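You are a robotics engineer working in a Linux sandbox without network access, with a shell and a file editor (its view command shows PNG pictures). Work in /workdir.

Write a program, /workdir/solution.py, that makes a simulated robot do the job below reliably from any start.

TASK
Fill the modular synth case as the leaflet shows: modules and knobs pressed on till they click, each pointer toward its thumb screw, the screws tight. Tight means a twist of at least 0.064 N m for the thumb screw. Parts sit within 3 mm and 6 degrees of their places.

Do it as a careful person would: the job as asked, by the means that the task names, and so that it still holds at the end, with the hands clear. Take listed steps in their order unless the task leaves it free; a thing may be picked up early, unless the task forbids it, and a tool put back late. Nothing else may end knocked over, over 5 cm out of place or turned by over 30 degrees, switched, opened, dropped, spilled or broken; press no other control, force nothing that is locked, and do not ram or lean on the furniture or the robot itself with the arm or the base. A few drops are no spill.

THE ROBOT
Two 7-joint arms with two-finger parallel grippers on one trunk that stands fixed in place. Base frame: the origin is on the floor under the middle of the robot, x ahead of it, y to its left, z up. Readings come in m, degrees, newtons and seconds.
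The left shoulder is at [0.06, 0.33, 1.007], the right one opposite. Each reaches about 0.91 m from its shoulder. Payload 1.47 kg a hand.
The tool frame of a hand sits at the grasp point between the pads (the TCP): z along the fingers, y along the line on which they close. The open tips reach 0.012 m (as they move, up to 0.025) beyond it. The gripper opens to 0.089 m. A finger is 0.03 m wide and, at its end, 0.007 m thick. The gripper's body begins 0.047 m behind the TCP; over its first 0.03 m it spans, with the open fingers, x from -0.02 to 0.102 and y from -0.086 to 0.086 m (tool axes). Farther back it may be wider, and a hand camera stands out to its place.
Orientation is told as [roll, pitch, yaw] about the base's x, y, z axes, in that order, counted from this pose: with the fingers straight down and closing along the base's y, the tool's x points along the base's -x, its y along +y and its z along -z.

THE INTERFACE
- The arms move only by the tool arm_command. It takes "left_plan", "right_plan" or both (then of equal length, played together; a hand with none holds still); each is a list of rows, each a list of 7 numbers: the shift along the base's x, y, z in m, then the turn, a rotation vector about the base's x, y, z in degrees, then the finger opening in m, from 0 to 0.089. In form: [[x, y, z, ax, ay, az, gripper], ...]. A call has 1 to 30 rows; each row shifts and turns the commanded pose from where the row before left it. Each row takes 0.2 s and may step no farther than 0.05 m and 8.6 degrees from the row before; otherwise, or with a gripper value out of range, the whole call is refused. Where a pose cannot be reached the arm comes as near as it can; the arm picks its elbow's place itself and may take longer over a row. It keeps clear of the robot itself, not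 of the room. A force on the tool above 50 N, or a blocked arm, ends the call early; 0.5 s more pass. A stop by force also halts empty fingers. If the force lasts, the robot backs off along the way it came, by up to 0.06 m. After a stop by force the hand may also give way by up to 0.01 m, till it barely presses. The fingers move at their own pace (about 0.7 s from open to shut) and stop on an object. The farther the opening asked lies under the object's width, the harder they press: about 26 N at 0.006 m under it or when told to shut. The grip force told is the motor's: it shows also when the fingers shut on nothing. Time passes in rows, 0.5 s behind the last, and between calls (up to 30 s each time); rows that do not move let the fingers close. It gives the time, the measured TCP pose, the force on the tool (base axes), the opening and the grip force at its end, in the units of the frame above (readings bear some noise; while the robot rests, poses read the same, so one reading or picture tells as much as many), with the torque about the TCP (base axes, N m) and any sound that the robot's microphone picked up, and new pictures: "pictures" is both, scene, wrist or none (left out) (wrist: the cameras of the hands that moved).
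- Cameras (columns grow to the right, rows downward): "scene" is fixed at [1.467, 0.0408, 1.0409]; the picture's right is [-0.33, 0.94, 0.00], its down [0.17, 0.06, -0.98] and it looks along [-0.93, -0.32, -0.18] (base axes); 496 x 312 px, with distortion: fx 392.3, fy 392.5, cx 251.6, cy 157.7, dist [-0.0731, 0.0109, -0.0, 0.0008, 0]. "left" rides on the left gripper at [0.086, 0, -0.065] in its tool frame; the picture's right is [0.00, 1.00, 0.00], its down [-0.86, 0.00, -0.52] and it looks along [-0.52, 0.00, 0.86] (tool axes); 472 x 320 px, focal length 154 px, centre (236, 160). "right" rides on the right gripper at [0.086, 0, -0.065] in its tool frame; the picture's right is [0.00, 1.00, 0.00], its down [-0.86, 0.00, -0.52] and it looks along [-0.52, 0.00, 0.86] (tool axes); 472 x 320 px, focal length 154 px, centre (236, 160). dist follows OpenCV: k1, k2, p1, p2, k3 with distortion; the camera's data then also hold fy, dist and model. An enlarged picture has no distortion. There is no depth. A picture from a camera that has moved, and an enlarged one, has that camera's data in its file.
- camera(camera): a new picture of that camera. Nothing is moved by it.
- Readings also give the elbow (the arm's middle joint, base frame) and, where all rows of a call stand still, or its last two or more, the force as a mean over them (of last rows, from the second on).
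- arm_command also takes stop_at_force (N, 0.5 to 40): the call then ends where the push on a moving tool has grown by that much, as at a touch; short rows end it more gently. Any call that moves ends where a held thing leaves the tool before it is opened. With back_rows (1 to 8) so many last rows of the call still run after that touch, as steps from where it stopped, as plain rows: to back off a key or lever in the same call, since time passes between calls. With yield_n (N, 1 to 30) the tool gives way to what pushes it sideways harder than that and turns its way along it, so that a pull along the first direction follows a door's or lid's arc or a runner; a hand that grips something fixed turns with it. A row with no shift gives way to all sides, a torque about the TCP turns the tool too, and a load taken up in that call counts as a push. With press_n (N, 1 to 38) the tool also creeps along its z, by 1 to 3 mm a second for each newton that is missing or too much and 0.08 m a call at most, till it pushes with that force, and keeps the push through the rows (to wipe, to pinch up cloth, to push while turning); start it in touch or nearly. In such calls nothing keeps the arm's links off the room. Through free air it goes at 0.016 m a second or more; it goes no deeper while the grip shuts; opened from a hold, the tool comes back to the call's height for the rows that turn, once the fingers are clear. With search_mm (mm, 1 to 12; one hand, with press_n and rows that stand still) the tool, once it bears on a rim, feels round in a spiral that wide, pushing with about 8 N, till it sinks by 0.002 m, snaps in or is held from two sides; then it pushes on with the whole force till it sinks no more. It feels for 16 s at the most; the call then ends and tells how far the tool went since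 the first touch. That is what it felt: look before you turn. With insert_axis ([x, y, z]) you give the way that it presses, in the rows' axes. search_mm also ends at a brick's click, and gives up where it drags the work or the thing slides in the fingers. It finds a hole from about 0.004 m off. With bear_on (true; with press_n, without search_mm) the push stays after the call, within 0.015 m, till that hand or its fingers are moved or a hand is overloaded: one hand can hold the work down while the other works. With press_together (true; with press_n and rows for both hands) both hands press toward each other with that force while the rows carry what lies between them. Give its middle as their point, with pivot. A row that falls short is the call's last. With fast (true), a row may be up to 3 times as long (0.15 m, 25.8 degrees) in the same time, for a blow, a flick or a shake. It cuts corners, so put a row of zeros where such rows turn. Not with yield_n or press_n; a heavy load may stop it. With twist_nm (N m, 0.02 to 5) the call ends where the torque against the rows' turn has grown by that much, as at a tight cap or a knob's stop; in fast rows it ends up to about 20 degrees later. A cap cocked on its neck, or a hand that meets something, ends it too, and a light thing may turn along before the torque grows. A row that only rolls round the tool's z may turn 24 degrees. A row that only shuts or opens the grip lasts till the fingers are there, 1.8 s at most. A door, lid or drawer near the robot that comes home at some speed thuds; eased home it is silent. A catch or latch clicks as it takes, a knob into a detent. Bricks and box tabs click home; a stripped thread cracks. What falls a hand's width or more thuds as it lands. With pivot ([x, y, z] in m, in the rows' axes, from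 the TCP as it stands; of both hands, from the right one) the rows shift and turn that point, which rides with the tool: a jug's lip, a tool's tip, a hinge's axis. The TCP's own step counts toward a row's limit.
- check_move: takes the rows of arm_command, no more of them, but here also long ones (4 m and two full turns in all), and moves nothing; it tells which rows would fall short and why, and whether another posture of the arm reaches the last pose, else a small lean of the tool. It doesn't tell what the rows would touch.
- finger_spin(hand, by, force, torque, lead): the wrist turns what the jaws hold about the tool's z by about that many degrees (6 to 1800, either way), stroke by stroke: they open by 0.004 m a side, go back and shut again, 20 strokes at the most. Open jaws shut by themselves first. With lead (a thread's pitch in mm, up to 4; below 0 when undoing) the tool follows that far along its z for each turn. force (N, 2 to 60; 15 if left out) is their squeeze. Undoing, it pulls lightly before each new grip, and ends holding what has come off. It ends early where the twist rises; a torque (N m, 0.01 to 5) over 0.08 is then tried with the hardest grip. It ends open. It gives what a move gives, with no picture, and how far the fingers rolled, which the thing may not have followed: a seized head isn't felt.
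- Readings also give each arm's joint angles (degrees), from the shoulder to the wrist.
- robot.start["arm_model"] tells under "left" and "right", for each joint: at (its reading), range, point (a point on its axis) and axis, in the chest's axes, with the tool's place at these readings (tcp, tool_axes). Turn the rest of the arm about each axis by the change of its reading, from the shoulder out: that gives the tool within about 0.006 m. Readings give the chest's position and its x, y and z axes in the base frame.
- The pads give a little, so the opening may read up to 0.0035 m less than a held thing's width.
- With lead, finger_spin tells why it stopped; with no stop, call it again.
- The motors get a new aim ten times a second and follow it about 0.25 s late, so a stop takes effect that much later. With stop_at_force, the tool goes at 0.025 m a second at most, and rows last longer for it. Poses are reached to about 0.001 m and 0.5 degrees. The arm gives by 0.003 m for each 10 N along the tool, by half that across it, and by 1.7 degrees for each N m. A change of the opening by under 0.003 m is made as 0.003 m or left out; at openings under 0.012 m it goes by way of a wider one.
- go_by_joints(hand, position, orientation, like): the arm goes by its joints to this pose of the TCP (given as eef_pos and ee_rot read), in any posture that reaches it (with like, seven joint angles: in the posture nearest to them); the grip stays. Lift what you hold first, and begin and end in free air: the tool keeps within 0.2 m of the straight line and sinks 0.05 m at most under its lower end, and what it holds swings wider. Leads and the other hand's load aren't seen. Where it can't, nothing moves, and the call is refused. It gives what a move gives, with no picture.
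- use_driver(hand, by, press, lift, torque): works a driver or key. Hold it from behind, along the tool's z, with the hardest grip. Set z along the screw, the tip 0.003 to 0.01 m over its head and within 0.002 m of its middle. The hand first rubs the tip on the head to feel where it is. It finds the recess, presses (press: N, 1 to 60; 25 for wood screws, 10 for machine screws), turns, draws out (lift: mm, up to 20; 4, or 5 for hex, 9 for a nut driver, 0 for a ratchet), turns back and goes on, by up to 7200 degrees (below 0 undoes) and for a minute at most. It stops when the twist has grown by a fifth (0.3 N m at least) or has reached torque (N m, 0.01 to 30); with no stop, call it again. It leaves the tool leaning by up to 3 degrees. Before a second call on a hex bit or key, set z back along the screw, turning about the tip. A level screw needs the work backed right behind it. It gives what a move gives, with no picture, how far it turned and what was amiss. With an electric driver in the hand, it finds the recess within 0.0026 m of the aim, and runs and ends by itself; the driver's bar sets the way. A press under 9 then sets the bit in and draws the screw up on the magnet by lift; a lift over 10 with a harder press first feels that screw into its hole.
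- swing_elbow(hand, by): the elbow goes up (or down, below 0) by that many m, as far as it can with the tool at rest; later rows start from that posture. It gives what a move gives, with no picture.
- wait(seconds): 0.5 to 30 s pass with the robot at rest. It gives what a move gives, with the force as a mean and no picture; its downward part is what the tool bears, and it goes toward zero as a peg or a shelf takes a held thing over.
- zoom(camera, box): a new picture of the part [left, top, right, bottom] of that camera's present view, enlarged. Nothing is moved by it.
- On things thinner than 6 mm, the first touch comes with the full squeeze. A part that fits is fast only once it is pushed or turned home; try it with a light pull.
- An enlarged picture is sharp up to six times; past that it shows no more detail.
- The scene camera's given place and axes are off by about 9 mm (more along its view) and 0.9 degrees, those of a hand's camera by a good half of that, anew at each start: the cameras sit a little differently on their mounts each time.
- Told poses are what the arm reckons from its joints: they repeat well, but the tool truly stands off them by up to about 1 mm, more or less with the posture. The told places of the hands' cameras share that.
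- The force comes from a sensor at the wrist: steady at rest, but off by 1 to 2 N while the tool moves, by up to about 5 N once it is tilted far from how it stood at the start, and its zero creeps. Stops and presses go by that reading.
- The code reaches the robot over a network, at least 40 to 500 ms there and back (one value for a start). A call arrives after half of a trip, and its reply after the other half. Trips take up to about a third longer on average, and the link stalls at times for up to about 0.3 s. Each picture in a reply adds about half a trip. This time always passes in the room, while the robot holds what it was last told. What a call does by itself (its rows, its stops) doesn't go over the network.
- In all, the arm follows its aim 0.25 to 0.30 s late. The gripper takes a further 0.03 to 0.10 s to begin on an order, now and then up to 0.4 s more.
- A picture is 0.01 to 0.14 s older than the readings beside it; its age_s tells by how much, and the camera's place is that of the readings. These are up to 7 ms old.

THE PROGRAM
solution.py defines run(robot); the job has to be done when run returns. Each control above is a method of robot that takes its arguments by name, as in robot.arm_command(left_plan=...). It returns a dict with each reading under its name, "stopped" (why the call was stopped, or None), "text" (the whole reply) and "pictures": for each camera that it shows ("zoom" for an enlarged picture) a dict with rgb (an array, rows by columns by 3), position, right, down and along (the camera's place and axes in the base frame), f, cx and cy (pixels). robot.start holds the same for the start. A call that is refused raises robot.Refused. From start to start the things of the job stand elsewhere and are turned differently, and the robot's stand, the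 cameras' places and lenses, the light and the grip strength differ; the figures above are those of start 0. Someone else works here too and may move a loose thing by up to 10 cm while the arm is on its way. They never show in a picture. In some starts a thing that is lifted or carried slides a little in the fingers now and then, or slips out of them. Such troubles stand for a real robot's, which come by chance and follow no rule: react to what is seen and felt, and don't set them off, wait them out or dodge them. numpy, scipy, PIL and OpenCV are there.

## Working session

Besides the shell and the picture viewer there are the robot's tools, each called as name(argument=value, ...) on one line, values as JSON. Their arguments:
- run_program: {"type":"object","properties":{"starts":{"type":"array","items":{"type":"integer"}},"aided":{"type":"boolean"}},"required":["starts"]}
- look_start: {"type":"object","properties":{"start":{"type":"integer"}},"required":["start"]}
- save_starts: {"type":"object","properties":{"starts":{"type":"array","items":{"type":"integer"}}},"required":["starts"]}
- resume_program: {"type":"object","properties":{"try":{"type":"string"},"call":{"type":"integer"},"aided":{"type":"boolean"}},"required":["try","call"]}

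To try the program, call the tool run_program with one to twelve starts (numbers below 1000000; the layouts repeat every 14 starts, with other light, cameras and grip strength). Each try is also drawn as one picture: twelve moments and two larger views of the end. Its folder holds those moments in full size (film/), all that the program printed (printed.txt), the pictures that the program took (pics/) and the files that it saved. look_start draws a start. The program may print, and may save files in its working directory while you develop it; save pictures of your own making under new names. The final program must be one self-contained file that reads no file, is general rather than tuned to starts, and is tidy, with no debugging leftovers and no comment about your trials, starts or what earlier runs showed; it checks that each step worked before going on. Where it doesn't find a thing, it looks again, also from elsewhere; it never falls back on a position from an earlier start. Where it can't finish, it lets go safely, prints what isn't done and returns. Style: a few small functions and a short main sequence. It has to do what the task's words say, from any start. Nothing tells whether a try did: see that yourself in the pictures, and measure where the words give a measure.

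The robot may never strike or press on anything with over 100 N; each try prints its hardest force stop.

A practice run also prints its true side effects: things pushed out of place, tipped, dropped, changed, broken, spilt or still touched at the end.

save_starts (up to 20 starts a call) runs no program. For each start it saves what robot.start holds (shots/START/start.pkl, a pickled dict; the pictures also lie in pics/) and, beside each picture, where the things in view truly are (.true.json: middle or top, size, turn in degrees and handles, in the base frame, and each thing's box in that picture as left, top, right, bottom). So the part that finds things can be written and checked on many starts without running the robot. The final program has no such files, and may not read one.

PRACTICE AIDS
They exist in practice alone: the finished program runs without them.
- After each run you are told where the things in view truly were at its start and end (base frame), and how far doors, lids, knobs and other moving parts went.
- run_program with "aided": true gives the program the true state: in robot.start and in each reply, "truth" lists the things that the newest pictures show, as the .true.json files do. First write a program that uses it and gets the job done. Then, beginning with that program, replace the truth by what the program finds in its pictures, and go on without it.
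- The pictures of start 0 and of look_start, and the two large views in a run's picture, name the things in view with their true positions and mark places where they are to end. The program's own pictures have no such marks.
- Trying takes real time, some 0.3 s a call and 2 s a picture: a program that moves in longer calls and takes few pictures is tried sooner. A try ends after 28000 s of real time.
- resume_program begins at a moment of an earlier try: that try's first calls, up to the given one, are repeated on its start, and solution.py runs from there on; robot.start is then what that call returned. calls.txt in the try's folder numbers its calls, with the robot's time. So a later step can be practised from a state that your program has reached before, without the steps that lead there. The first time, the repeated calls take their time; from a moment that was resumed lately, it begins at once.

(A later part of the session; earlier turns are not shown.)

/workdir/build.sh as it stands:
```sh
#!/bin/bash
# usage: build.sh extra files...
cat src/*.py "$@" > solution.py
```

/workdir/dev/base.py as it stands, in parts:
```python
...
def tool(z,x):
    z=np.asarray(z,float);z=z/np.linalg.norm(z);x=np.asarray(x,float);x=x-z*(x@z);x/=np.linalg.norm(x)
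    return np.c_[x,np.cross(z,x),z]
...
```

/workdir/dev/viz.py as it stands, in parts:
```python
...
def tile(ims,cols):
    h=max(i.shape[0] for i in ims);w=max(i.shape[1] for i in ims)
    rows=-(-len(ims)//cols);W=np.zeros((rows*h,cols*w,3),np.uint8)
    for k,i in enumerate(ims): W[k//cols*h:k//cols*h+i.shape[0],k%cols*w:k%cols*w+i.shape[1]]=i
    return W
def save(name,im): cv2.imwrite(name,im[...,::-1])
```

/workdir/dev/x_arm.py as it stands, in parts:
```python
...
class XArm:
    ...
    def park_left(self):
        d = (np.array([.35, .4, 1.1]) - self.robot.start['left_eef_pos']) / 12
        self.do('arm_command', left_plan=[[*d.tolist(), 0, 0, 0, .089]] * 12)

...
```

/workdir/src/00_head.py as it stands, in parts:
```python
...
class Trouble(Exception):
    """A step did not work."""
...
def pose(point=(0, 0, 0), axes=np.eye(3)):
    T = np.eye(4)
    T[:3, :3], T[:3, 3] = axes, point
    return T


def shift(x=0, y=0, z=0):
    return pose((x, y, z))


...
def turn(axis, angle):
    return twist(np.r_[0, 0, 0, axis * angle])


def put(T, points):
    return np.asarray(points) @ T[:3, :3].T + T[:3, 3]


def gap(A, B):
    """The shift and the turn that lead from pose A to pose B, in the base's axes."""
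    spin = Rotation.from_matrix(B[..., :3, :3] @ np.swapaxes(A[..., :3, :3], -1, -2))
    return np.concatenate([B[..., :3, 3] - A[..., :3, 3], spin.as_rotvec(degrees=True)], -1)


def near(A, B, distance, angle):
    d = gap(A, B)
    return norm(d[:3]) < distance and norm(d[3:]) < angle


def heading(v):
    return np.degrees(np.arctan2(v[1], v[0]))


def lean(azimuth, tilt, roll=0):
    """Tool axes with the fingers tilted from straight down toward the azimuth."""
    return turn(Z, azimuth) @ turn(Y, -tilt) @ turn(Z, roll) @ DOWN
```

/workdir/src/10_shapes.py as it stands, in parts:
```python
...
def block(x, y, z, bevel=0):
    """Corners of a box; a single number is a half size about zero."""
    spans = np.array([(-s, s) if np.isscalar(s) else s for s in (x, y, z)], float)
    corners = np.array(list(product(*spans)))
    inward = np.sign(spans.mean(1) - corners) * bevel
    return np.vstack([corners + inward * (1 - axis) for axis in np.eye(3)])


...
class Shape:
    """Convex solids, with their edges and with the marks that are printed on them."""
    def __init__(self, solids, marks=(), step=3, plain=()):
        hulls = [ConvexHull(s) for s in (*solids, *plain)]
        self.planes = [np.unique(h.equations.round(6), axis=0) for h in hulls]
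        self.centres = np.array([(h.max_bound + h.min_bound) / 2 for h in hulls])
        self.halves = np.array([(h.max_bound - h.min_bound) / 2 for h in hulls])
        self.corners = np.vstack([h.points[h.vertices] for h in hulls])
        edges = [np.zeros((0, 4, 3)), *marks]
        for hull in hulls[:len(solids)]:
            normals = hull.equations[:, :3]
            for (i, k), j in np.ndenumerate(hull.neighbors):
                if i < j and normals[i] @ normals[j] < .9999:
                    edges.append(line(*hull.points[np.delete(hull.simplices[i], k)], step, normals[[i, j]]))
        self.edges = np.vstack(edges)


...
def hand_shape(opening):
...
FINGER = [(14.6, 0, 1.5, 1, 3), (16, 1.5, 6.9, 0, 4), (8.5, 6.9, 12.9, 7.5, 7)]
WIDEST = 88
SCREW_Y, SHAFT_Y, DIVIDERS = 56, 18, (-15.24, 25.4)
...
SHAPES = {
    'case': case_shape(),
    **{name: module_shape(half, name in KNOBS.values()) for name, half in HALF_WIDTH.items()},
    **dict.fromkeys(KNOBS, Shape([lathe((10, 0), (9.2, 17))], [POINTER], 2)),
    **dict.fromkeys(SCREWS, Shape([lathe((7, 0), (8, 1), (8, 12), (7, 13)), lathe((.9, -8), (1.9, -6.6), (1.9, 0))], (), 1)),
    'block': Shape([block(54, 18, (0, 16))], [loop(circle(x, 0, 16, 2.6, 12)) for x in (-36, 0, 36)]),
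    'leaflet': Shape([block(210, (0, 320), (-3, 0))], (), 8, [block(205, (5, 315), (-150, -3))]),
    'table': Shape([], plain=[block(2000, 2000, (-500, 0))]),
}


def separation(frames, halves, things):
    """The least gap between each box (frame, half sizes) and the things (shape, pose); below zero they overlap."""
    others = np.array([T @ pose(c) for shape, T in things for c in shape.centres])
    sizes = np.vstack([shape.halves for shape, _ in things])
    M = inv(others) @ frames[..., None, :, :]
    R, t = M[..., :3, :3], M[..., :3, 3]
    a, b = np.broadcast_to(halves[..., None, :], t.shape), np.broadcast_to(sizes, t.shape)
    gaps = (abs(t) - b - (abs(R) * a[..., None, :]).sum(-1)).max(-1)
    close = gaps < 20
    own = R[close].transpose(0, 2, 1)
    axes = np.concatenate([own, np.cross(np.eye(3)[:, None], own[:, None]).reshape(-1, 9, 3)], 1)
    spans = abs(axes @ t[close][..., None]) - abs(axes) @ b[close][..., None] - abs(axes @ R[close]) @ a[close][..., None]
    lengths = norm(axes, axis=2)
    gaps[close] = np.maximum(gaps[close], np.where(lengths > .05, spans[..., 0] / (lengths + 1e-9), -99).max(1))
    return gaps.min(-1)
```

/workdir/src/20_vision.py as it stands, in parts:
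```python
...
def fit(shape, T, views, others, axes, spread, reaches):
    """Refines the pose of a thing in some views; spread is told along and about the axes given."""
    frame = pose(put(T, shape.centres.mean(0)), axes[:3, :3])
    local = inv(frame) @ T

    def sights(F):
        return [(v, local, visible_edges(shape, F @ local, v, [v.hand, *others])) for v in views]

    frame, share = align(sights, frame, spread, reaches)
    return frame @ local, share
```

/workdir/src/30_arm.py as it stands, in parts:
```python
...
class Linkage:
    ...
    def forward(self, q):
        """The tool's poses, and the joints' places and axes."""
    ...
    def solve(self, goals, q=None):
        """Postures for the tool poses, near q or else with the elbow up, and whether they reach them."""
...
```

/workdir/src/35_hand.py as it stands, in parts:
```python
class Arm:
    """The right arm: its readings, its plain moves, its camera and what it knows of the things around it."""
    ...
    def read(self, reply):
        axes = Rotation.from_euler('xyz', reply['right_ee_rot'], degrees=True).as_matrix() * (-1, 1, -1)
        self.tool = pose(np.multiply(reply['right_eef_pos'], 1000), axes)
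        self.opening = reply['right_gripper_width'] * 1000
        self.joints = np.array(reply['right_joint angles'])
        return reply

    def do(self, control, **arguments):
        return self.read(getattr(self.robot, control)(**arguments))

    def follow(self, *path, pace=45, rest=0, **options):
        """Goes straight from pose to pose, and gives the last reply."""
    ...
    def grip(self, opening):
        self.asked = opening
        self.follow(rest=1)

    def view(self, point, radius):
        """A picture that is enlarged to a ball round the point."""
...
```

View /workdir/pics/a.png

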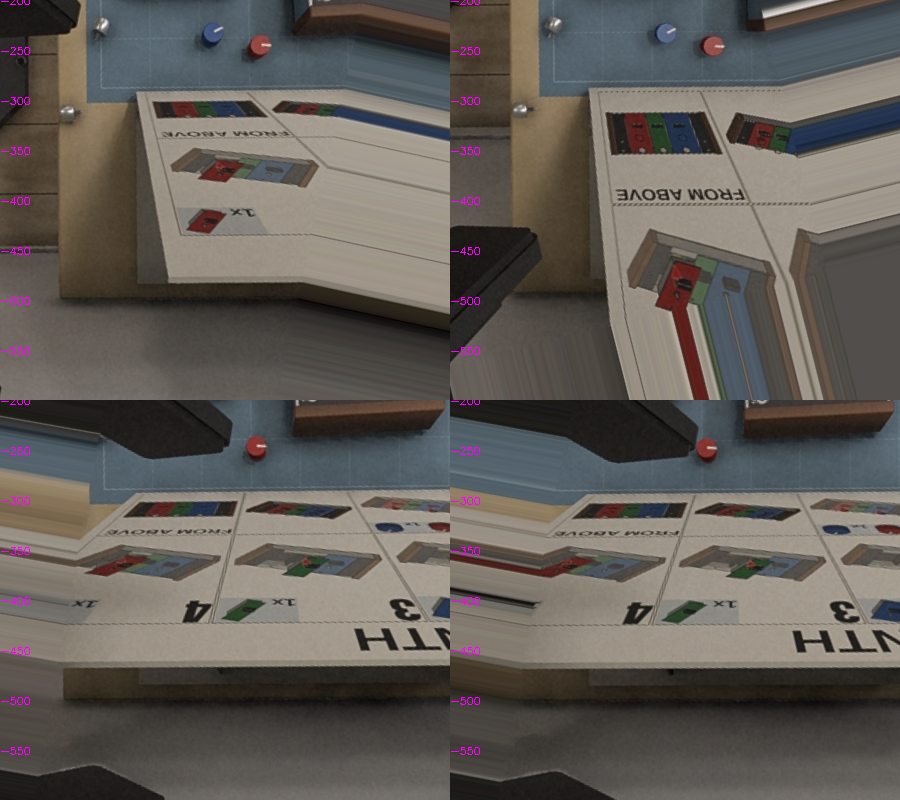

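```bash
cd /workdir; python - <<'EOF'
import re
s=open('src/10_shapes.py').read()
s=s.replace("""        self.centres = np.array([(h.max_bound + h.min_bound) / 2 for h in hulls])
""","""        self.frames = np.array([pose((h.max_bound + h.min_bound) / 2) for h in hulls])
""")
s=s.replace("""        self.corners = np.vstack([h.points[h.vertices] for h in hulls])
""","""        self.corners = np.vstack([h.points[h.vertices] for h in hulls])
        self.middle = (self.corners.max(0) + self.corners.min(0)) / 2
""")
s=s.replace("""    others = np.array([T @ pose(c) for shape, T in things for c in shape.centres])
""","""    others = np.vstack([T @ shape.frames for shape, T in things])
""")
s=s.replace("""    'leaflet': Shape([block(210, (0, 320), (-3, 0))], (), 8, [block(205, (5, 315), (-150, -3))]),
    'table': Shape([], plain=[block(2000, 2000, (-500, 0))]),
}
""","""    'leaflet': Shape([block(210, (0, 320), (-3, 0))], (), 8, [block(208, (2, 318), (-150, -2))]),
    'wall': Shape([], plain=[block(2000, (205, 700), 2000)]),
    'table': Shape([], plain=[block(2000, 2000, (-500, -3))]),
}
WRIST = Shape([], plain=[block((70, 110), 22, (-100, -60)), block((30, 95), 10, (-150, -90)), block(44, 44, (-250, -150))])
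""")
open('src/10_shapes.py','w').write(s)
s=open('src/20_vision.py').read()
s=s.replace("put(T, shape.centres.mean(0))","put(T, shape.middle)")
open('src/20_vision.py','w').write(s)
EOF
cat >> src/35_hand.py <<'EOF'

    def things(self, *but):
        return [(SHAPES[name], T) for name, T in self.places.items() if name not in (self.held, *but)]

    def outline(self, opening, load):
        """The frames and half sizes of the boxes round the hand and its load, and their corners, in the tool's axes."""
        parts = [(hand_shape(round(opening)), np.eye(4)), (WRIST, np.eye(4)), *([load] if load else [])]
        return [np.vstack(v) for v in zip(*((T @ shape.frames, shape.halves, put(T, shape.corners)) for shape, T in parts))]

    def load(self):
        return self.held and (SHAPES[self.held], inv(self.grasp))

    def raised(self, tools, height=CRUISE):
        """The tool poses, lifted till the hand and its load pass over everything on the table."""
        tools = np.array(tools)
        lowest = (tools[:, 2, :3] @ self.outline(self.asked, self.load())[2].T).min(1)
        tools[:, 2, 3] = np.maximum(tools[:, 2, 3], self.places['table'][2, 3] + height - lowest)
        return tools

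    def room(self, tools, q, opening, things, load=None):
        """The least gap between the things and the arm, at each tool pose with its posture."""
        frames, halves, _ = self.outline(opening, load)
        _, joints, axes = self.linkage.forward(q)
        links = np.tile(np.eye(4), (len(q), 3, 1, 1))
        elbow, wrist = joints[:, 3] - 75 * axes[:, 3], joints[:, 5] + tools[:, :3, 3] - _[:, :3, 3]
        links[..., :3, 3] = np.stack([elbow, (elbow + wrist) / 2, wrist], 1)
        frames = np.concatenate([tools[:, None] @ frames, links], 1)
        return separation(frames, np.vstack([halves, np.full((3, 3), 52)]), things).min(1)

    def rate(self, tools, opening, things):
        """The room at each tool pose, far below zero where it or the way down to it is out of reach, and the postures."""
        room = np.full(len(tools), -99.)
        high = self.raised(tools)
        high[:, 2, 3] = np.maximum(high[:, 2, 3], tools[:, 2, 3] + 90)
        q, good = self.linkage.solve(tools)
        if good.any():
            above, reached = self.linkage.solve(high[good], q[good])
            gaps = np.minimum(self.room(tools[good], q[good], opening, things), self.room(high[good], above, opening, things))
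            room[good] = np.where(reached, gaps, -99)
        return room, q

    def move(self, *path, **options):
        stopped = self.follow(*path, **options)['stopped']
        if stopped:
            raise Trouble(f'a move was {stopped}')

    def settle(self, goal, pace=45):
        for _ in range(3):
            self.move(goal, pace=pace, rest=2)
            if near(self.tool, goal, .7, .5):
                return
        if not near(self.tool, goal, 2.5, 1.5):
            raise Trouble('the hand did not get to its place')

    def rise(self):
        high = self.raised([self.tool])[0]
        if not near(self.tool, high, 3, 1):
            self.move(high)

    def travel(self, goal):
        """Rises, and swings the short way of the joints, or round by the middle, till the tool is at or over the goal."""
        self.rise()
        goal = self.raised([goal])
        (end,), _ = self.linkage.solve(goal)
        t = np.linspace(0, 1, int(abs(end - self.joints).max() / 8) + 4)[:, None]
        detour = np.r_[MIDDLE_POSTURE - (self.joints + end)[:6] / 2, 0]
        for share in (0, .4, .8, 1.2):
            q = self.joints + t * (end - self.joints) + share * 4 * t * (1 - t) * detour
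            path = self.raised(self.linkage.forward(q)[0])
            room = self.room(path, q, self.opening, self.things(), self.load())
            if room.min() > min(12, room[0] - 2, room[-1] - 2):
                break
        else:
            raise Trouble('there is no free way')
        self.move(*path[1:-1], goal[0], rest=2)
        if abs(self.joints[2]) > 15:
            self.do('swing_elbow', hand='right', by=.2)
        if not near(self.tool, goal[0], 5, 3):
            raise Trouble('the hand did not get to its place')
EOF
sed -i 's/^WIDEST = 88/WIDEST, CRUISE = 88, 85\nMIDDLE_POSTURE = np.array([25, 10, 0, 100, 0, 70])/' src/10_shapes.py
cat > dev/e8.py <<'EOF'


import pickle, json, glob


def run(robot):
    arm = Arm(robot)
    log = []
    def keep(tag, view):
        log.append(dict(tag=tag, rgb=view.rgb.astype(np.uint8), f=view.f, cx=view.centre[0] + .5, cy=view.centre[1] + .5, tool=arm.tool, opening=arm.opening, mount=arm.mount))
    def travel(T):
        arm.travel(T)
        print(gap(arm.tool, T).round(1), arm.joints.round(), arm.linkage.solve(T[None])[0].round())
    d = (np.array([.35, .45, 1.1]) - robot.start['left_eef_pos']) / 12
    robot.arm_command(left_plan=[[*d.tolist(), 0, 0, 0, .089]] * 12)
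    S = arm.linkage.shoulder
    arm.places['table'] = shift(z=S[2] - 80)
    arm.follow(pose(put(shift(*S) @ turn(Z, 21), (480, 0, 55)), arm.tool[:3, :3]))
    for r, t, az, aims in [(480, 10, az, (-30, 12)) for az in (21, 3)] + [(660, 35, az, (15,)) for az in (3, 21, 39)] + [(480, 10, 39, (-20, 12))]:
        T = shift(*S) @ turn(Z, az) @ shift(r, 0, 55) @ lean(0, t)
        travel(T)
        for aim in aims:
            keep('survey', arm.view((arm.tool @ arm.mount)[:3, 3] + put(turn(Z, az), (aim, 0, -100)), 43))
    travel(shift(*S) @ turn(Z, 45) @ shift(700, 0, -40) @ lean(20, 45))
    for y in (-44, 44):
        keep('fing', arm.view(put(arm.tool, (0, y, 4)), 19))
    arm.grip(20)
    arm.follow(rest=2)
    keep('fing', arm.view(put(arm.tool, (0, 0, 19)), 21))
    arm.grip(WIDEST)
    truth = {}
    for t in robot.start['truth']:
        truth[(t['name'], tuple(t['centre']))] = t
        if 'synth leaflet' in t['name']:
            L = shift(*np.multiply(t['centre'][:2], 1000), 730) @ turn(Z, t['yaw']) @ shift(y=-97)
            arm.places.update(table=shift(z=730), leaflet=L @ turn(X, 56), wall=shift(*L[:3, 3]) @ turn(Z, 180))
    for (name, c), t in sorted(truth.items(), key=lambda k: -k[0][1][1]):
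        radius = {'case': 130, 'module': 80, 'screw': 25, 'knob': 25, 'block': 65}.get(name.split()[-1])
        if radius:
            P = np.array(c) * 1000
            az = heading(P - S)
            T = np.array([shift(*P) @ lean(az, tilt) @ shift(-40, 0, -(150 if radius > 100 else 120)) for tilt in (15, 0, 30, 45)])
            T = arm.raised(T)
            q, ok = arm.linkage.solve(T)
            ok &= arm.room(T, q, 88, arm.things()) > 10
            if not ok.any():
                print('no view', name, c, arm.room(T, q, 88, arm.things()), q)
                continue
            travel(T[ok][0])
            keep(('close', name, c), arm.view(P, radius))
    pickle.dump(dict(log=log, truth=list(truth.values())), open('log.pkl', 'wb'))
EOF
./build.sh dev/e8.py; python -c "import solution"
```

```text
(no output)
```

run_program(starts=[4], aided=true)

```text
start 4: the program ran to its end; ended at 83 s after 52 calls; force stops 0; side effects: none; picture: runs/012_start4/film.png
truly, at the start (base frame, m): modular synth case middle [0.701, -0.111, 0.752], turned -88.0 degrees; oscillator module middle [0.571, -0.017, 0.756], turned -7.0 degrees; noise module middle [0.87, -0.128, 0.75], turned -143.0 degrees; filter module middle [0.455, -0.067, 0.756], turned -179.0 degrees; thumb screw middle [0.416, -0.309, 0.738], turned 3.0 degrees; thumb screw middle [0.444, -0.227, 0.738], turned 63.0 degrees; thumb screw middle [0.594, -0.159, 0.738], turned -13.0 degrees; blue knob middle [0.555, -0.234, 0.738], turned -62.0 degrees; red knob middle [0.601, -0.246, 0.738], turned -94.0 degrees; screw block middle [0.525, -0.172, 0.738], turned 180.0 degrees; modular synth leaflet middle [0.69, -0.384, 0.863], turned 180.0 degrees
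truly, at the end (base frame, m): modular synth case middle [0.701, -0.111, 0.752], turned -88.0 degrees; oscillator module middle [0.571, -0.017, 0.756], turned -7.0 degrees; noise module middle [0.87, -0.128, 0.75], turned -143.0 degrees; filter module middle [0.455, -0.067, 0.756], turned -179.0 degrees; thumb screw middle [0.416, -0.309, 0.738], turned 3.0 degrees; thumb screw middle [0.444, -0.227, 0.738], turned 63.0 degrees; thumb screw middle [0.594, -0.159, 0.738], turned -13.0 degrees; blue knob middle [0.555, -0.234, 0.738], turned -62.0 degrees; red knob middle [0.601, -0.246, 0.738], turned -94.0 degrees; screw block middle [0.525, -0.172, 0.738], turned 180.0 degrees; modular synth leaflet middle [0.69, -0.384, 0.863], turned 180.0 degrees
[ 0.6  0.   0.7  0.1 -0.2  0.1] [-28. -12.  45. 113.  10.  66.  -7.] [[ 21.  -8.   0. 113.  -0.  65.   0.]]
[-0.1 -0.3 -0.5  0.  -0.3 -0.2] [-38. -10.  37. 112.   7.  66.  -6.] [[  3.  -8.   0. 113.  -0.  65.   0.]]
[ 0.2 -0.3  0.7  0.1  0.1  0.1] [-32.  15.  39. 101. -17.  33.  11.] [[  3.  12.   0. 101.  -0.  32.   0.]]
[-0.6  0.6 -0.6  0.3 -0.   0.1] [-18.  16.  44. 101. -20.  34.  13.] [[ 21.  12.   0. 101.  -0.  32.   0.]]
[ 0.2 -0.2  0.  -0.3  0.   0.2] [  9.  14.  33. 101. -14.  32.   9.] [[ 39.  12.   0. 101.  -0.  32.   0.]]
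[ 0.4 -0.  -0.3 -0.2 -0.1 -0.2] [  6.  -9.  30. 113.   6.  66.  -5.] [[ 39.  -8.   0. 113.  -0.  65.   0.]]
[ -0.3  -0.2 -63.1  -0.1  -0.    0.1] [ 15.  22.  32. 101.  17.  19. -38.] [[ 38.  24.   7. 102.  46.  16. -62.]]
[-0.5  0.3 -0.6  0.1  0.1  0. ] [ 23.  11.   9. 127.  -4.  27.   3.] [[ 32.  11.   0. 128.  -0.  27.   0.]]
[ 0.4 -0.1  0.3  0.1 -0.  -0. ] [ 24. -11.  10. 153.   4.  23.  -3.] [[ 34. -11.   0. 153.  -0.  23.   0.]]
[ 0.   0.1  0.  -0.2 -0.2 -0.4] [ 17.  20.   2. 110.  -1.  35.   0.] [[ 19.  20.   0. 110.  -0.  35.   0.]]
[ 0.8 -0.3 -0.   0.   0.   0.3] [14. 59.  0. 50. -0. 56.  0.] [[14. 59. -0. 50.  0. 56.  0.]]
[-0.7 -0.2 -0.1 -0.1  0.1 -0.2] [ 18.   7.  -0. 136.   0.  21.  -0.] [[ 18.   7.   0. 137.  -0.  21.   0.]]
[ 0.2 -0.1  0.2 -0.2  0.2 -0. ] [ 18.  -5.   0. 151.   0.  18.  -0.] [[ 19.  -5.   0. 151.  -0.  19.   0.]]
[ 0.5  0.2  0.2  0.3 -0.   0.1] [ 14. -24.   1. 168.   0.  21.   0.] [[-20. -30.  44. 166.  43.  27. -29.]]
[-0.7  0.5  0.5  0.  -0.2  0.1] [ 11.  -2.  -0. 148.   0.  20.   0.] [[ 11.  -2.   0. 148.  -0.  19.   0.]]
[-0.1 -0.  -0.5 -0.2  0.1 -0. ] [ 10.   5.  -1. 139.   1.  21.  -1.] [[  9.   5.   0. 139.  -0.  21.   0.]]
[ 0.1 -0.1 -0.3  0.1  0.2  0.1] [  6. -20.  -3. 157.  -2.  43.   2.] [[  3. -20.   0. 157.   0.  43.   0.]]
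```

```bash
cd /workdir; cat runs/012_start4/printed.txt | cut -c1-200; cat runs/012_start4/calls.txt | tr '\n' ';';  python - <<'EOF'
import pickle,sys
sys.path.insert(0,'dev')
from viz import *
L=pickle.load(open('runs/012_start4/log.pkl','rb'))['log']
save('pics/a.png',tile([cv2.resize(l['rgb'],(354,240),interpolation=cv2.INTER_AREA) for l in L[:12]],4))
EOF
```

```text
[ 0.6  0.   0.7  0.1 -0.2  0.1] [-28. -12.  45. 113.  10.  66.  -7.] [[ 21.  -8.   0. 113.  -0.  65.   0.]]
[-0.1 -0.3 -0.5  0.  -0.3 -0.2] [-38. -10.  37. 112.   7.  66.  -6.] [[  3.  -8.   0. 113.  -0.  65.   0.]]
[ 0.2 -0.3  0.7  0.1  0.1  0.1] [-32.  15.  39. 101. -17.  33.  11.] [[  3.  12.   0. 101.  -0.  32.   0.]]
[-0.6  0.6 -0.6  0.3 -0.   0.1] [-18.  16.  44. 101. -20.  34.  13.] [[ 21.  12.   0. 101.  -0.  32.   0.]]
[ 0.2 -0.2  0.  -0.3  0.   0.2] [  9.  14.  33. 101. -14.  32.   9.] [[ 39.  12.   0. 101.  -0.  32.   0.]]
[ 0.4 -0.  -0.3 -0.2 -0.1 -0.2] [  6.  -9.  30. 113.   6.  66.  -5.] [[ 39.  -8.   0. 113.  -0.  65.   0.]]
[ -0.3  -0.2 -63.1  -0.1  -0.    0.1] [ 15.  22.  32. 101.  17.  19. -38.] [[ 38.  24.   7. 102.  46.  16. -62.]]
[-0.5  0.3 -0.6  0.1  0.1  0. ] [ 23.  11.   9. 127.  -4.  27.   3.] [[ 32.  11.   0. 128.  -0.  27.   0.]]
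[ 0.4 -0.1  0.3  0.1 -0.  -0. ] [ 24. -11.  10. 153.   4.  23.  -3.] [[ 34. -11.   0. 153.  -0.  23.   0.]]
[ 0.   0.1  0.  -0.2 -0.2 -0.4] [ 17.  20.   2. 110.  -1.  35.   0.] [[ 19.  20.   0. 110.  -0.  35.   0.]]
[ 0.8 -0.3 -0.   0.   0.   0.3] [14. 59.  0. 50. -0. 56.  0.] [[14. 59. -0. 50.  0. 56.  0.]]
[-0.7 -0.2 -0.1 -0.1  0.1 -0.2] [ 18.   7.  -0. 136.   0.  21.  -0.] [[ 18.   7.   0. 137.  -0.  21.   0.]]
[ 0.2 -0.1  0.2 -0.2  0.2 -0. ] [ 18.  -5.   0. 151.   0.  18.  -0.] [[ 19.  -5.   0. 151.  -0.  19.   0.]]
[ 0.5  0.2  0.2  0.3 -0.   0.1] [ 14. -24.   1. 168.   0.  21.   0.] [[-20. -30.  44. 166.  43.  27. -29.]]
[-0.7  0.5  0.5  0.  -0.2  0.1] [ 11.  -2.  -0. 148.   0.  20.   0.] [[ 11.  -2.   0. 148.  -0.  19.   0.]]
[-0.1 -0.  -0.5 -0.2  0.1 -0. ] [ 10.   5.  -1. 139.   1.  21.  -1.] [[  9.   5.   0. 139.  -0.  21.   0.]]
[ 0.1 -0.1 -0.3  0.1  0.2  0.1] [  6. -20.  -3. 157.  -2.  43.   2.] [[  3. -20.   0. 157.   0.  43.   0.]]
1 3.1 s arm_command;2 4.7 s arm_command;3 11.6 s arm_command;4 16.4 s arm_command;5 17.5 s swing_elbow;6 17.8 s zoom;7 18.3 s zoom;8 21.3 s arm_command;9 22.4 s swing_elbow;10 22.7 s zoom;11 23.1 s zoom;12 26.1 s arm_command;13 27.3 s swing_elbow;14 27.6 s zoom;15 30.7 s arm_command;16 31.9 s swing_elbow;17 32.2 s zoom;18 35.5 s arm_command;19 36.9 s swing_elbow;20 37.2 s zoom;21 40.0 s arm_command;22 41.1 s swing_elbow;23 41.4 s zoom;24 41.9 s zoom;25 45.0 s arm_command;26 46.2 s swing_elbow;27 46.5 s zoom;28 46.9 s zoom;29 48.7 s arm_command;30 49.9 s arm_command;31 50.2 s zoom;32 51.9 s arm_command;33 54.6 s arm_command;34 54.9 s zoom;35 57.5 s arm_command;36 57.8 s zoom;37 60.8 s arm_command;38 61.1 s zoom;39 64.5 s arm_command;40 64.8 s zoom;41 68.8 s arm_command;42 69.1 s zoom;43 71.3 s arm_command;44 71.5 s zoom;45 74.5 s arm_command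;46 74.9 s zoom;47 77.2 s arm_command;48 77.5 s zoom;49 79.8 s arm_command;50 80.0 s zoom;51 82.6 s arm_command;52 82.9 s zoom;
```

View /workdir/pics/a.png

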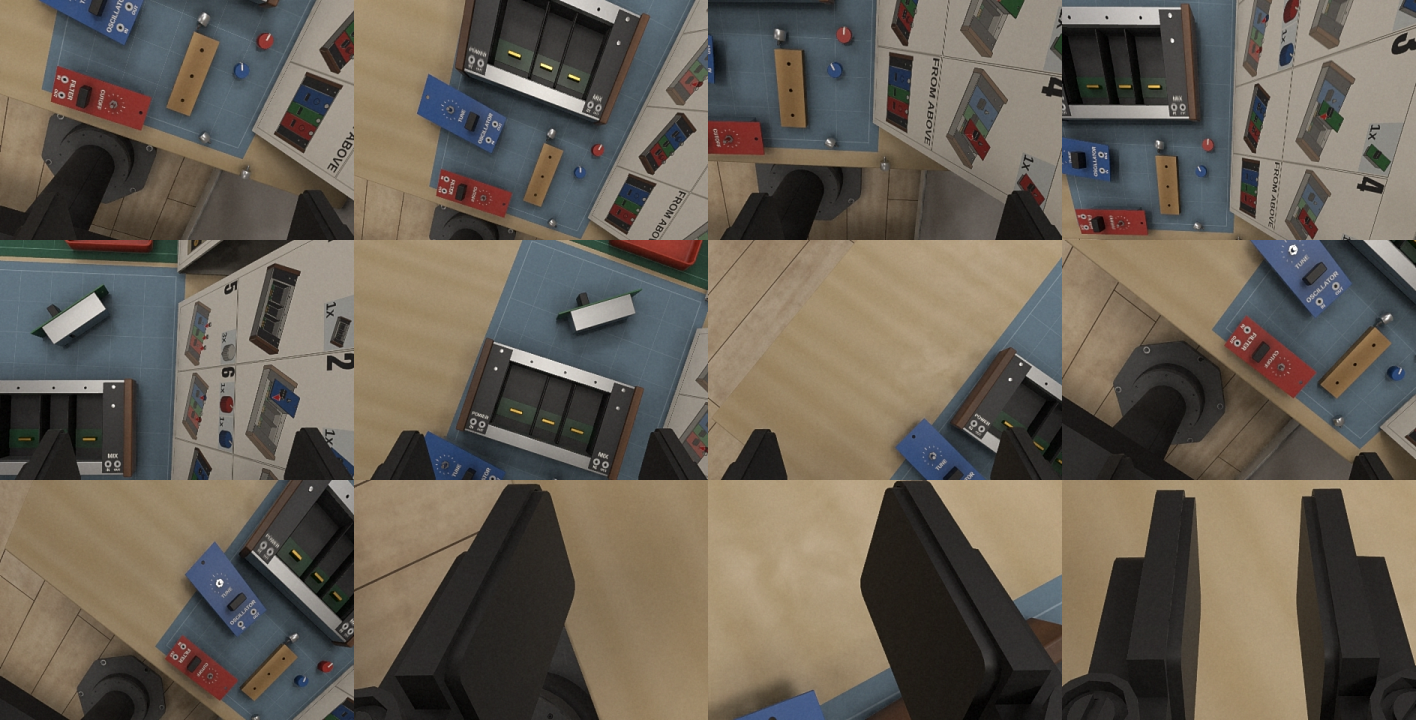

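```bash
cd /workdir; python - <<'EOF'
s=open('src/35_hand.py').read()
s=s.replace("""        if abs(self.joints[2]) > 15:
            self.do('swing_elbow', hand='right', by=.2)
""","")
open('src/35_hand.py','w').write(s)
EOF
./build.sh dev/e8.py
```

```text
(no output)
```

run_program(starts=[0,1,2,3,5,6,7,8,9,10,11,12], aided=true)

```text
start 0: the program ran to its end; ended at 80 s after 45 calls; force stops 0; side effects: none; picture: runs/013_start0/film.png
truly, at the start (base frame, m): modular synth case middle [0.758, -0.198, 0.752], turned -63.0 degrees; oscillator module middle [0.587, -0.245, 0.756], turned -178.0 degrees; noise module middle [0.921, -0.282, 0.756], turned 174.0 degrees; filter module middle [0.479, -0.23, 0.756], turned -155.0 degrees; thumb screw middle [0.628, -0.421, 0.738], turned -29.0 degrees; thumb screw middle [0.679, -0.392, 0.738], turned 66.0 degrees; thumb screw middle [0.578, -0.42, 0.738], turned 106.0 degrees; blue knob middle [0.499, -0.454, 0.738], turned 6.0 degrees; red knob middle [0.422, -0.411, 0.738], turned -91.0 degrees; screw block middle [0.525, -0.372, 0.738], turned 180.0 degrees; modular synth leaflet middle [0.693, -0.582, 0.863], turned -180.0 degrees
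truly, at the end (base frame, m): modular synth case middle [0.758, -0.198, 0.752], turned -63.0 degrees; oscillator module middle [0.587, -0.245, 0.756], turned -178.0 degrees; noise module middle [0.921, -0.282, 0.756], turned 174.0 degrees; filter module middle [0.479, -0.23, 0.756], turned -155.0 degrees; thumb screw middle [0.628, -0.421, 0.738], turned -29.0 degrees; thumb screw middle [0.679, -0.392, 0.738], turned 66.0 degrees; thumb screw middle [0.578, -0.42, 0.738], turned 106.0 degrees; blue knob middle [0.499, -0.454, 0.738], turned 6.0 degrees; red knob middle [0.422, -0.411, 0.738], turned -91.0 degrees; screw block middle [0.525, -0.372, 0.738], turned 180.0 degrees; modular synth leaflet middle [0.693, -0.582, 0.863], turned -180.0 degrees
[-0.2 -0.8 -0.3  0.4 -0.2 -0. ] [-27. -11.  44. 112.   9.  66.  -7.] [[ 21.  -8.   0. 113.  -0.  65.   0.]]
[ 0.6  0.3  0.5 -0.3  0.1 -0.2] [-37. -10.  37. 113.   8.  65.  -6.] [[  3.  -8.   0. 113.  -0.  65.   0.]]
[-0.1 -0.4 -1.   0.2 -0.1  0.4] [-29.  14.  35. 101. -15.  33.  10.] [[  3.  12.  -0. 101.  -0.  32.   0.]]
[-0.1  0.2  0.3 -0.1  0.1 -0.1] [-18.  16.  43. 101. -19.  33.  12.] [[ 21.  12.  -0. 101.  -0.  32.   0.]]
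[ 0.1 -0.4  0.3  0.1  0.1  0.2] [ -6.  18.  51. 100. -24.  35.  16.] [[ 39.  12.  -0. 101.  -0.  32.   0.]]
[-0.2  0.3  0.2 -0.   0.2  0. ] [-11. -12.  46. 113.  10.  66.  -8.] [[ 39.  -8.   0. 113.  -0.  65.   0.]]
[  0.    0.2 -64.3   0.   -0.2  -0.1] [  7.  24.  41. 101.   7.  19. -32.] [[ 38.  24.   7. 102.  46.  16. -62.]]
[-0.   0.3 -0.3  0.2  0.1 -0.4] [  5.  26.   7. 101.  -5.  38.   3.] [[ 11.  26.  -0. 101.  -0.  38.   0.]]
[-0.4 -0.4  0.5 -0.2 -0.1 -0.2] [  8. -20.   7. 161.   6.  24.  -4.] [[ 13. -20.   0. 161.  -0.  23.   0.]]
[-0.1  0.4  0.2  0.1  0.  -0. ] [  3.   0.   6. 141.  -0.  23.   0.] [[  9.   0.   0. 141.  -0.  24.   0.]]
[-0.3 -0.1  0.1 -0.3 -0.   0.4] [ 1. 50.  3. 77. -4. 24.  3.] [[ 3. 50. -0. 77. -0. 24.  0.]]
[ 0.3  0.3 -0.2  0.1 -0.  -0. ] [ -6.  -9.   0. 156.   0.  19.   0.] [[ -5.  -9.   0. 155.  -0.  19.   0.]]
[ 0.3 -0.4  0.2  0.1 -0.1 -0.2] [ -6.  17.   0. 123.   0.  26.  -0.] [[ -6.  17.  -0. 123.  -0.  25.   0.]]
[ 0.4  0.8 -0.4 -0.2  0.   0.2] [ -3. -32. -14. 173. -16.  24.  10.] [[ 51. -79. -71. 166. -81.  75.  52.]]
[-1.2 -1.1  0.6  0.1 -0.  -0.2] [  6.   2. -15. 144.   1.  20.  -1.] [[-10.   1.   0. 144.  -0.  20.   0.]]
[ 0.6  0.1  0.1 -0.3  0.1  0.1] [  4.   9. -13. 134.   6.  22.  -4.] [[ -9.   9.   0. 133.  -0.  22.   0.]]
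[ 0.3  0.2  0.2  0.  -0.2 -0. ] [ -1. -11. -16. 157.  -8.  19.   6.] [[-16. -11.   0. 157.  -0.  19.   0.]]

start 1: the program ran to its end; ended at 66 s after 45 calls; force stops 0; side effects: none; picture: runs/013_start1/film.png
truly, at the start (base frame, m): modular synth case middle [0.744, -0.173, 0.752], turned -169.0 degrees; oscillator module middle [0.559, -0.117, 0.756], turned -179.0 degrees; noise module middle [0.93, -0.301, 0.756], turned -180.0 degrees; filter module middle [0.486, -0.121, 0.756], turned -180.0 degrees; thumb screw middle [0.475, -0.331, 0.738], turned 64.0 degrees; thumb screw middle [0.589, -0.328, 0.738], turned -140.0 degrees; thumb screw middle [0.528, -0.02, 0.738], turned -18.0 degrees; blue knob middle [0.772, -0.345, 0.738], turned -62.0 degrees; red knob middle [0.708, -0.346, 0.738], turned 49.0 degrees; modular synth leaflet middle [0.69, -0.484, 0.863], turned 180.0 degrees; screw block middle [0.525, -0.272, 0.738], turned 180.0 degrees
truly, at the end (base frame, m): modular synth case middle [0.744, -0.173, 0.752], turned -169.0 degrees; oscillator module middle [0.559, -0.117, 0.756], turned -179.0 degrees; noise module middle [0.93, -0.301, 0.756], turned -180.0 degrees; filter module middle [0.486, -0.121, 0.756], turned -180.0 degrees; thumb screw middle [0.475, -0.331, 0.738], turned 64.0 degrees; thumb screw middle [0.589, -0.328, 0.738], turned -140.0 degrees; thumb screw middle [0.528, -0.02, 0.738], turned -18.0 degrees; blue knob middle [0.772, -0.345, 0.738], turned -62.0 degrees; red knob middle [0.708, -0.346, 0.738], turned 49.0 degrees; modular synth leaflet middle [0.69, -0.484, 0.863], turned 180.0 degrees; screw block middle [0.525, -0.272, 0.738], turned 180.0 degrees; scrap tray middle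 [1.025, -0.275, 0.742], turned 180.0 degrees
[ 0.9  0.3 -0.7  0.1  0.2  0. ] [-25. -11.  42. 113.   9.  66.  -7.] [[ 21.  -8.  -0. 113.   0.  65.  -0.]]
[ 0.4 -0.2  0.8  0.2 -0.2 -0.2] [-32.  -9.  32. 113.   6.  66.  -4.] [[  3.  -8.  -0. 113.   0.  65.  -0.]]
[-0.2 -0.2 -0.2 -0.1  0.1  0. ] [-28.  14.  34. 101. -14.  33.   9.] [[  3.  12.   0. 101.   0.  32.  -0.]]
[-0.   0.1  0.1 -0.3 -0.2  0.2] [-15.  15.  40. 101. -17.  33.  11.] [[ 21.  12.   0. 101.   0.  32.  -0.]]
[ 0.4 -0.1 -0.3  0.4  0.2 -0.4] [ -4.  16.  47. 101. -22.  34.  14.] [[ 39.  12.   0. 101.   0.  32.  -0.]]
[ 0.2 -0.4 -0.2 -0.  -0.1 -0. ] [ -8. -11.  43. 112.   9.  66.  -7.] [[ 39.  -8.  -0. 113.   0.  65.  -0.]]
[ -0.3   0.2 -63.2  -0.1  -0.3   0.1] [  6.  24.  42. 101.   7.  19. -31.] [[ 38.  24.   7. 102.  46.  16. -62.]]
[-0.   0.3 -0.  -0.2  0.1 -0. ] [ 14.   7.  19. 136.  -6.  21.   4.] [[ 34.   7.   0. 136.   0.  22.  -0.]]
[-0.  -0.2 -0.1  0.3 -0.2 -0.1] [  9.   2.  14. 139.  -1.  24.   1.] [[ 23.   2.  -0. 140.   0.  24.  -0.]]
[-0.2  0.2 -0.4 -0.   0.4  0.1] [ 12. -11.  14. 153.   6.  22.  -4.] [[ 26. -11.  -0. 153.   0.  23.  -0.]]
[-0.1 -0.1  0.2 -0.3 -0.2  0. ] [  8.  24.   6. 103.  -3.  38.   2.] [[ 13.  24.   0. 103.   0.  37.  -0.]]
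[-0.1 -0.3  0.3  0.3 -0.1  0.1] [  4.  -9.   4. 155.   0.  19.   0.] [[  7.  -9.  -0. 155.   0.  19.  -0.]]
[-0.2 -0.1 -0.4 -0.3 -0.  -0.2] [ 2. 51.  0. 74.  0. 25. -0.] [[ 2. 51.  0. 74.  0. 25. -0.]]
[ 0.7  0.1 -0.  -0.   0.2  0. ] [  1.   2.  -1. 143.   0.  20.  -0.] [[  0.   2.  -0. 143.   0.  20.  -0.]]
[-0.7 -0.2  0.2  0.1 -0.1  0.1] [  0. -20.  -1. 165.  -1.  20.   1.] [[ -0. -20.  -0. 165.   0.  20.  -0.]]
[ 0.   0.2  0.6  0.1 -0.   0. ] [ -0.  31.  -1. 100.   1.  34.  -0.] [[ -1.  31.   0. 100.   0.  34.  -0.]]
[-0.2  0.3 -0.2  0.1  0.1 -0.2] [ -0.  21.  -1. 117.   0.  28.  -1.] [[ -1.  21.   0. 117.   0.  27.  -0.]]

start 2: the program ran to its end; ended at 68 s after 44 calls; force stops 0; side effects: none; picture: runs/013_start2/film.png
truly, at the start (base frame, m): modular synth case middle [0.776, -0.121, 0.752], turned -180.0 degrees; oscillator module middle [0.617, 0.033, 0.756], turned -167.0 degrees; noise module middle [0.74, -0.263, 0.75], turned 90.0 degrees; filter module middle [0.502, 0.093, 0.756], turned -146.0 degrees; thumb screw middle [0.502, -0.28, 0.738], turned 21.0 degrees; thumb screw middle [0.606, -0.133, 0.738], turned -29.0 degrees; thumb screw middle [0.44, -0.231, 0.738], turned 97.0 degrees; blue knob middle [0.608, -0.268, 0.738], turned 128.0 degrees; red knob middle [0.57, -0.082, 0.738], turned 95.0 degrees; screw block middle [0.525, -0.222, 0.738], turned 180.0 degrees; modular synth leaflet middle [0.708, -0.43, 0.863], turned 179.0 degrees
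truly, at the end (base frame, m): modular synth case middle [0.776, -0.121, 0.752], turned -180.0 degrees; oscillator module middle [0.617, 0.033, 0.756], turned -167.0 degrees; noise module middle [0.74, -0.263, 0.75], turned 90.0 degrees; filter module middle [0.502, 0.093, 0.756], turned -146.0 degrees; thumb screw middle [0.502, -0.28, 0.738], turned 21.0 degrees; thumb screw middle [0.606, -0.133, 0.738], turned -29.0 degrees; thumb screw middle [0.44, -0.231, 0.738], turned 97.0 degrees; blue knob middle [0.608, -0.268, 0.738], turned 128.0 degrees; red knob middle [0.57, -0.082, 0.738], turned 95.0 degrees; screw block middle [0.525, -0.222, 0.738], turned 180.0 degrees; modular synth leaflet middle [0.708, -0.43, 0.863], turned 179.0 degrees
[ 1.1  0.   1.1  0.1 -0.1 -0.1] [ 40.  -8. -17. 113.  -3.  65.   2.] [[ 21.  -8.  -0. 113.   0.  65.  -0.]]
[ 0.3  0.6 -0.2 -0.2 -0.  -0.2] [ 35.  -9. -30. 113.  -5.  66.   4.] [[  3.  -8.  -0. 113.   0.  65.  -0.]]
[-0.1 -0.6 -0.7  0.1 -0.2  0.2] [ 29.  13. -28. 101.  11.  33.  -7.] [[  3.  12.  -0. 101.   0.  32.  -0.]]
[-0.5  0.   0.2 -0.   0.3  0.3] [ 42.  12. -22. 102.   8.  32.  -5.] [[ 21.  12.  -0. 101.   0.  32.  -0.]]
[-0.2  0.   0.1  0.1 -0.1 -0.2] [ 51.  12. -13. 101.   5.  32.  -3.] [[ 39.  12.  -0. 101.   0.  32.  -0.]]
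[ 0.1  0.8 -0.3 -0.3  0.1 -0. ] [ 50.  -8. -11. 113.  -2.  65.   1.] [[ 39.  -8.  -0. 113.   0.  65.  -0.]]
[  0.2  -0.3 -63.6   0.4  -0.1   0.4] [ 49.  20.  -6.  98.  42.  25. -53.] [[ 38.  24.   7. 102.  46.  16. -62.]]
[-0.2  0.1 -0.4 -0.1  0.  -0.2] [ 65.  14. -21. 125.  10.  28.  -7.] [[ 44.  13.  -0. 125.   0.  27.  -0.]]
[-0.4  0.3  0.6 -0.1  0.   0.1] [ 56.  24. -24. 112.  17.  32. -12.] [[ 33.  22.  -0. 112.   0.  31.  -0.]]
[ 0.5 -1.2 -0.2 -0.   0.1 -0.1] [ 57.   9. -30. 135.  11.  22.  -8.] [[ 26.   8.  -0. 135.   0.  22.  -0.]]
[ 0.   0.5 -0.2  0.3 -0.2  0.2] [ 38.  36. -28.  90.  22.  45. -13.] [[16. 32. -0. 90.  0. 42. -0.]]
[ 0.   0.1  0.1 -0.5  0.2  0. ] [ 52.  12. -31. 132.  15.  23. -11.] [[ 20.  10.  -0. 132.   0.  23.  -0.]]
[-0.1 -0.3  0.4  0.3 -0.  -0.1] [ 46.  -8. -34. 153. -13.  19.  10.] [[ 13.  -7.   0. 153.   0.  19.  -0.]]
[ 0.2  0.4 -1.  -0.1 -0.1 -0.1] [ 49. -15. -35. 150. -12.  44.   9.] [[ 15. -13.   0. 150.  -0.  43.  -0.]]
[0.  0.3 0.5 0.1 0.  0.1] [ 32.  28. -28. 107.  22.  34. -15.] [[  6.  25.  -0. 108.   0.  32.  -0.]]
[-0.1 -0.2 -0.2 -0.1  0.2  0.2] [ 41.   6. -34. 138.   9.  21.  -6.] [[  6.   6.  -0. 138.   0.  21.  -0.]]
[-0.2  0.1  0.2 -0.1 -0.1 -0.2] [ 31. -15. -28. 159. -17.  20.  12.] [[  6. -13.   0. 160.   0.  19.  -0.]]

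start 3: the program ran to its end; ended at 66 s after 45 calls; force stops 0; side effects: none; picture: runs/013_start3/film.png
truly, at the start (base frame, m): modular synth case middle [0.741, -0.107, 0.752], turned 2.0 degrees; oscillator module middle [0.569, -0.068, 0.756], turned -177.0 degrees; noise module middle [0.71, -0.235, 0.75], turned 87.0 degrees; filter module middle [0.489, -0.065, 0.756], turned -176.0 degrees; thumb screw middle [0.832, -0.312, 0.738], turned -153.0 degrees; thumb screw middle [0.56, -0.341, 0.738], turned -165.0 degrees; thumb screw middle [0.471, -0.328, 0.738], turned -176.0 degrees; blue knob middle [0.441, -0.37, 0.738], turned 97.0 degrees; red knob middle [0.722, -0.298, 0.738], turned 63.0 degrees; modular synth leaflet middle [0.69, -0.484, 0.863], turned 180.0 degrees; screw block middle [0.525, -0.272, 0.738], turned 180.0 degrees
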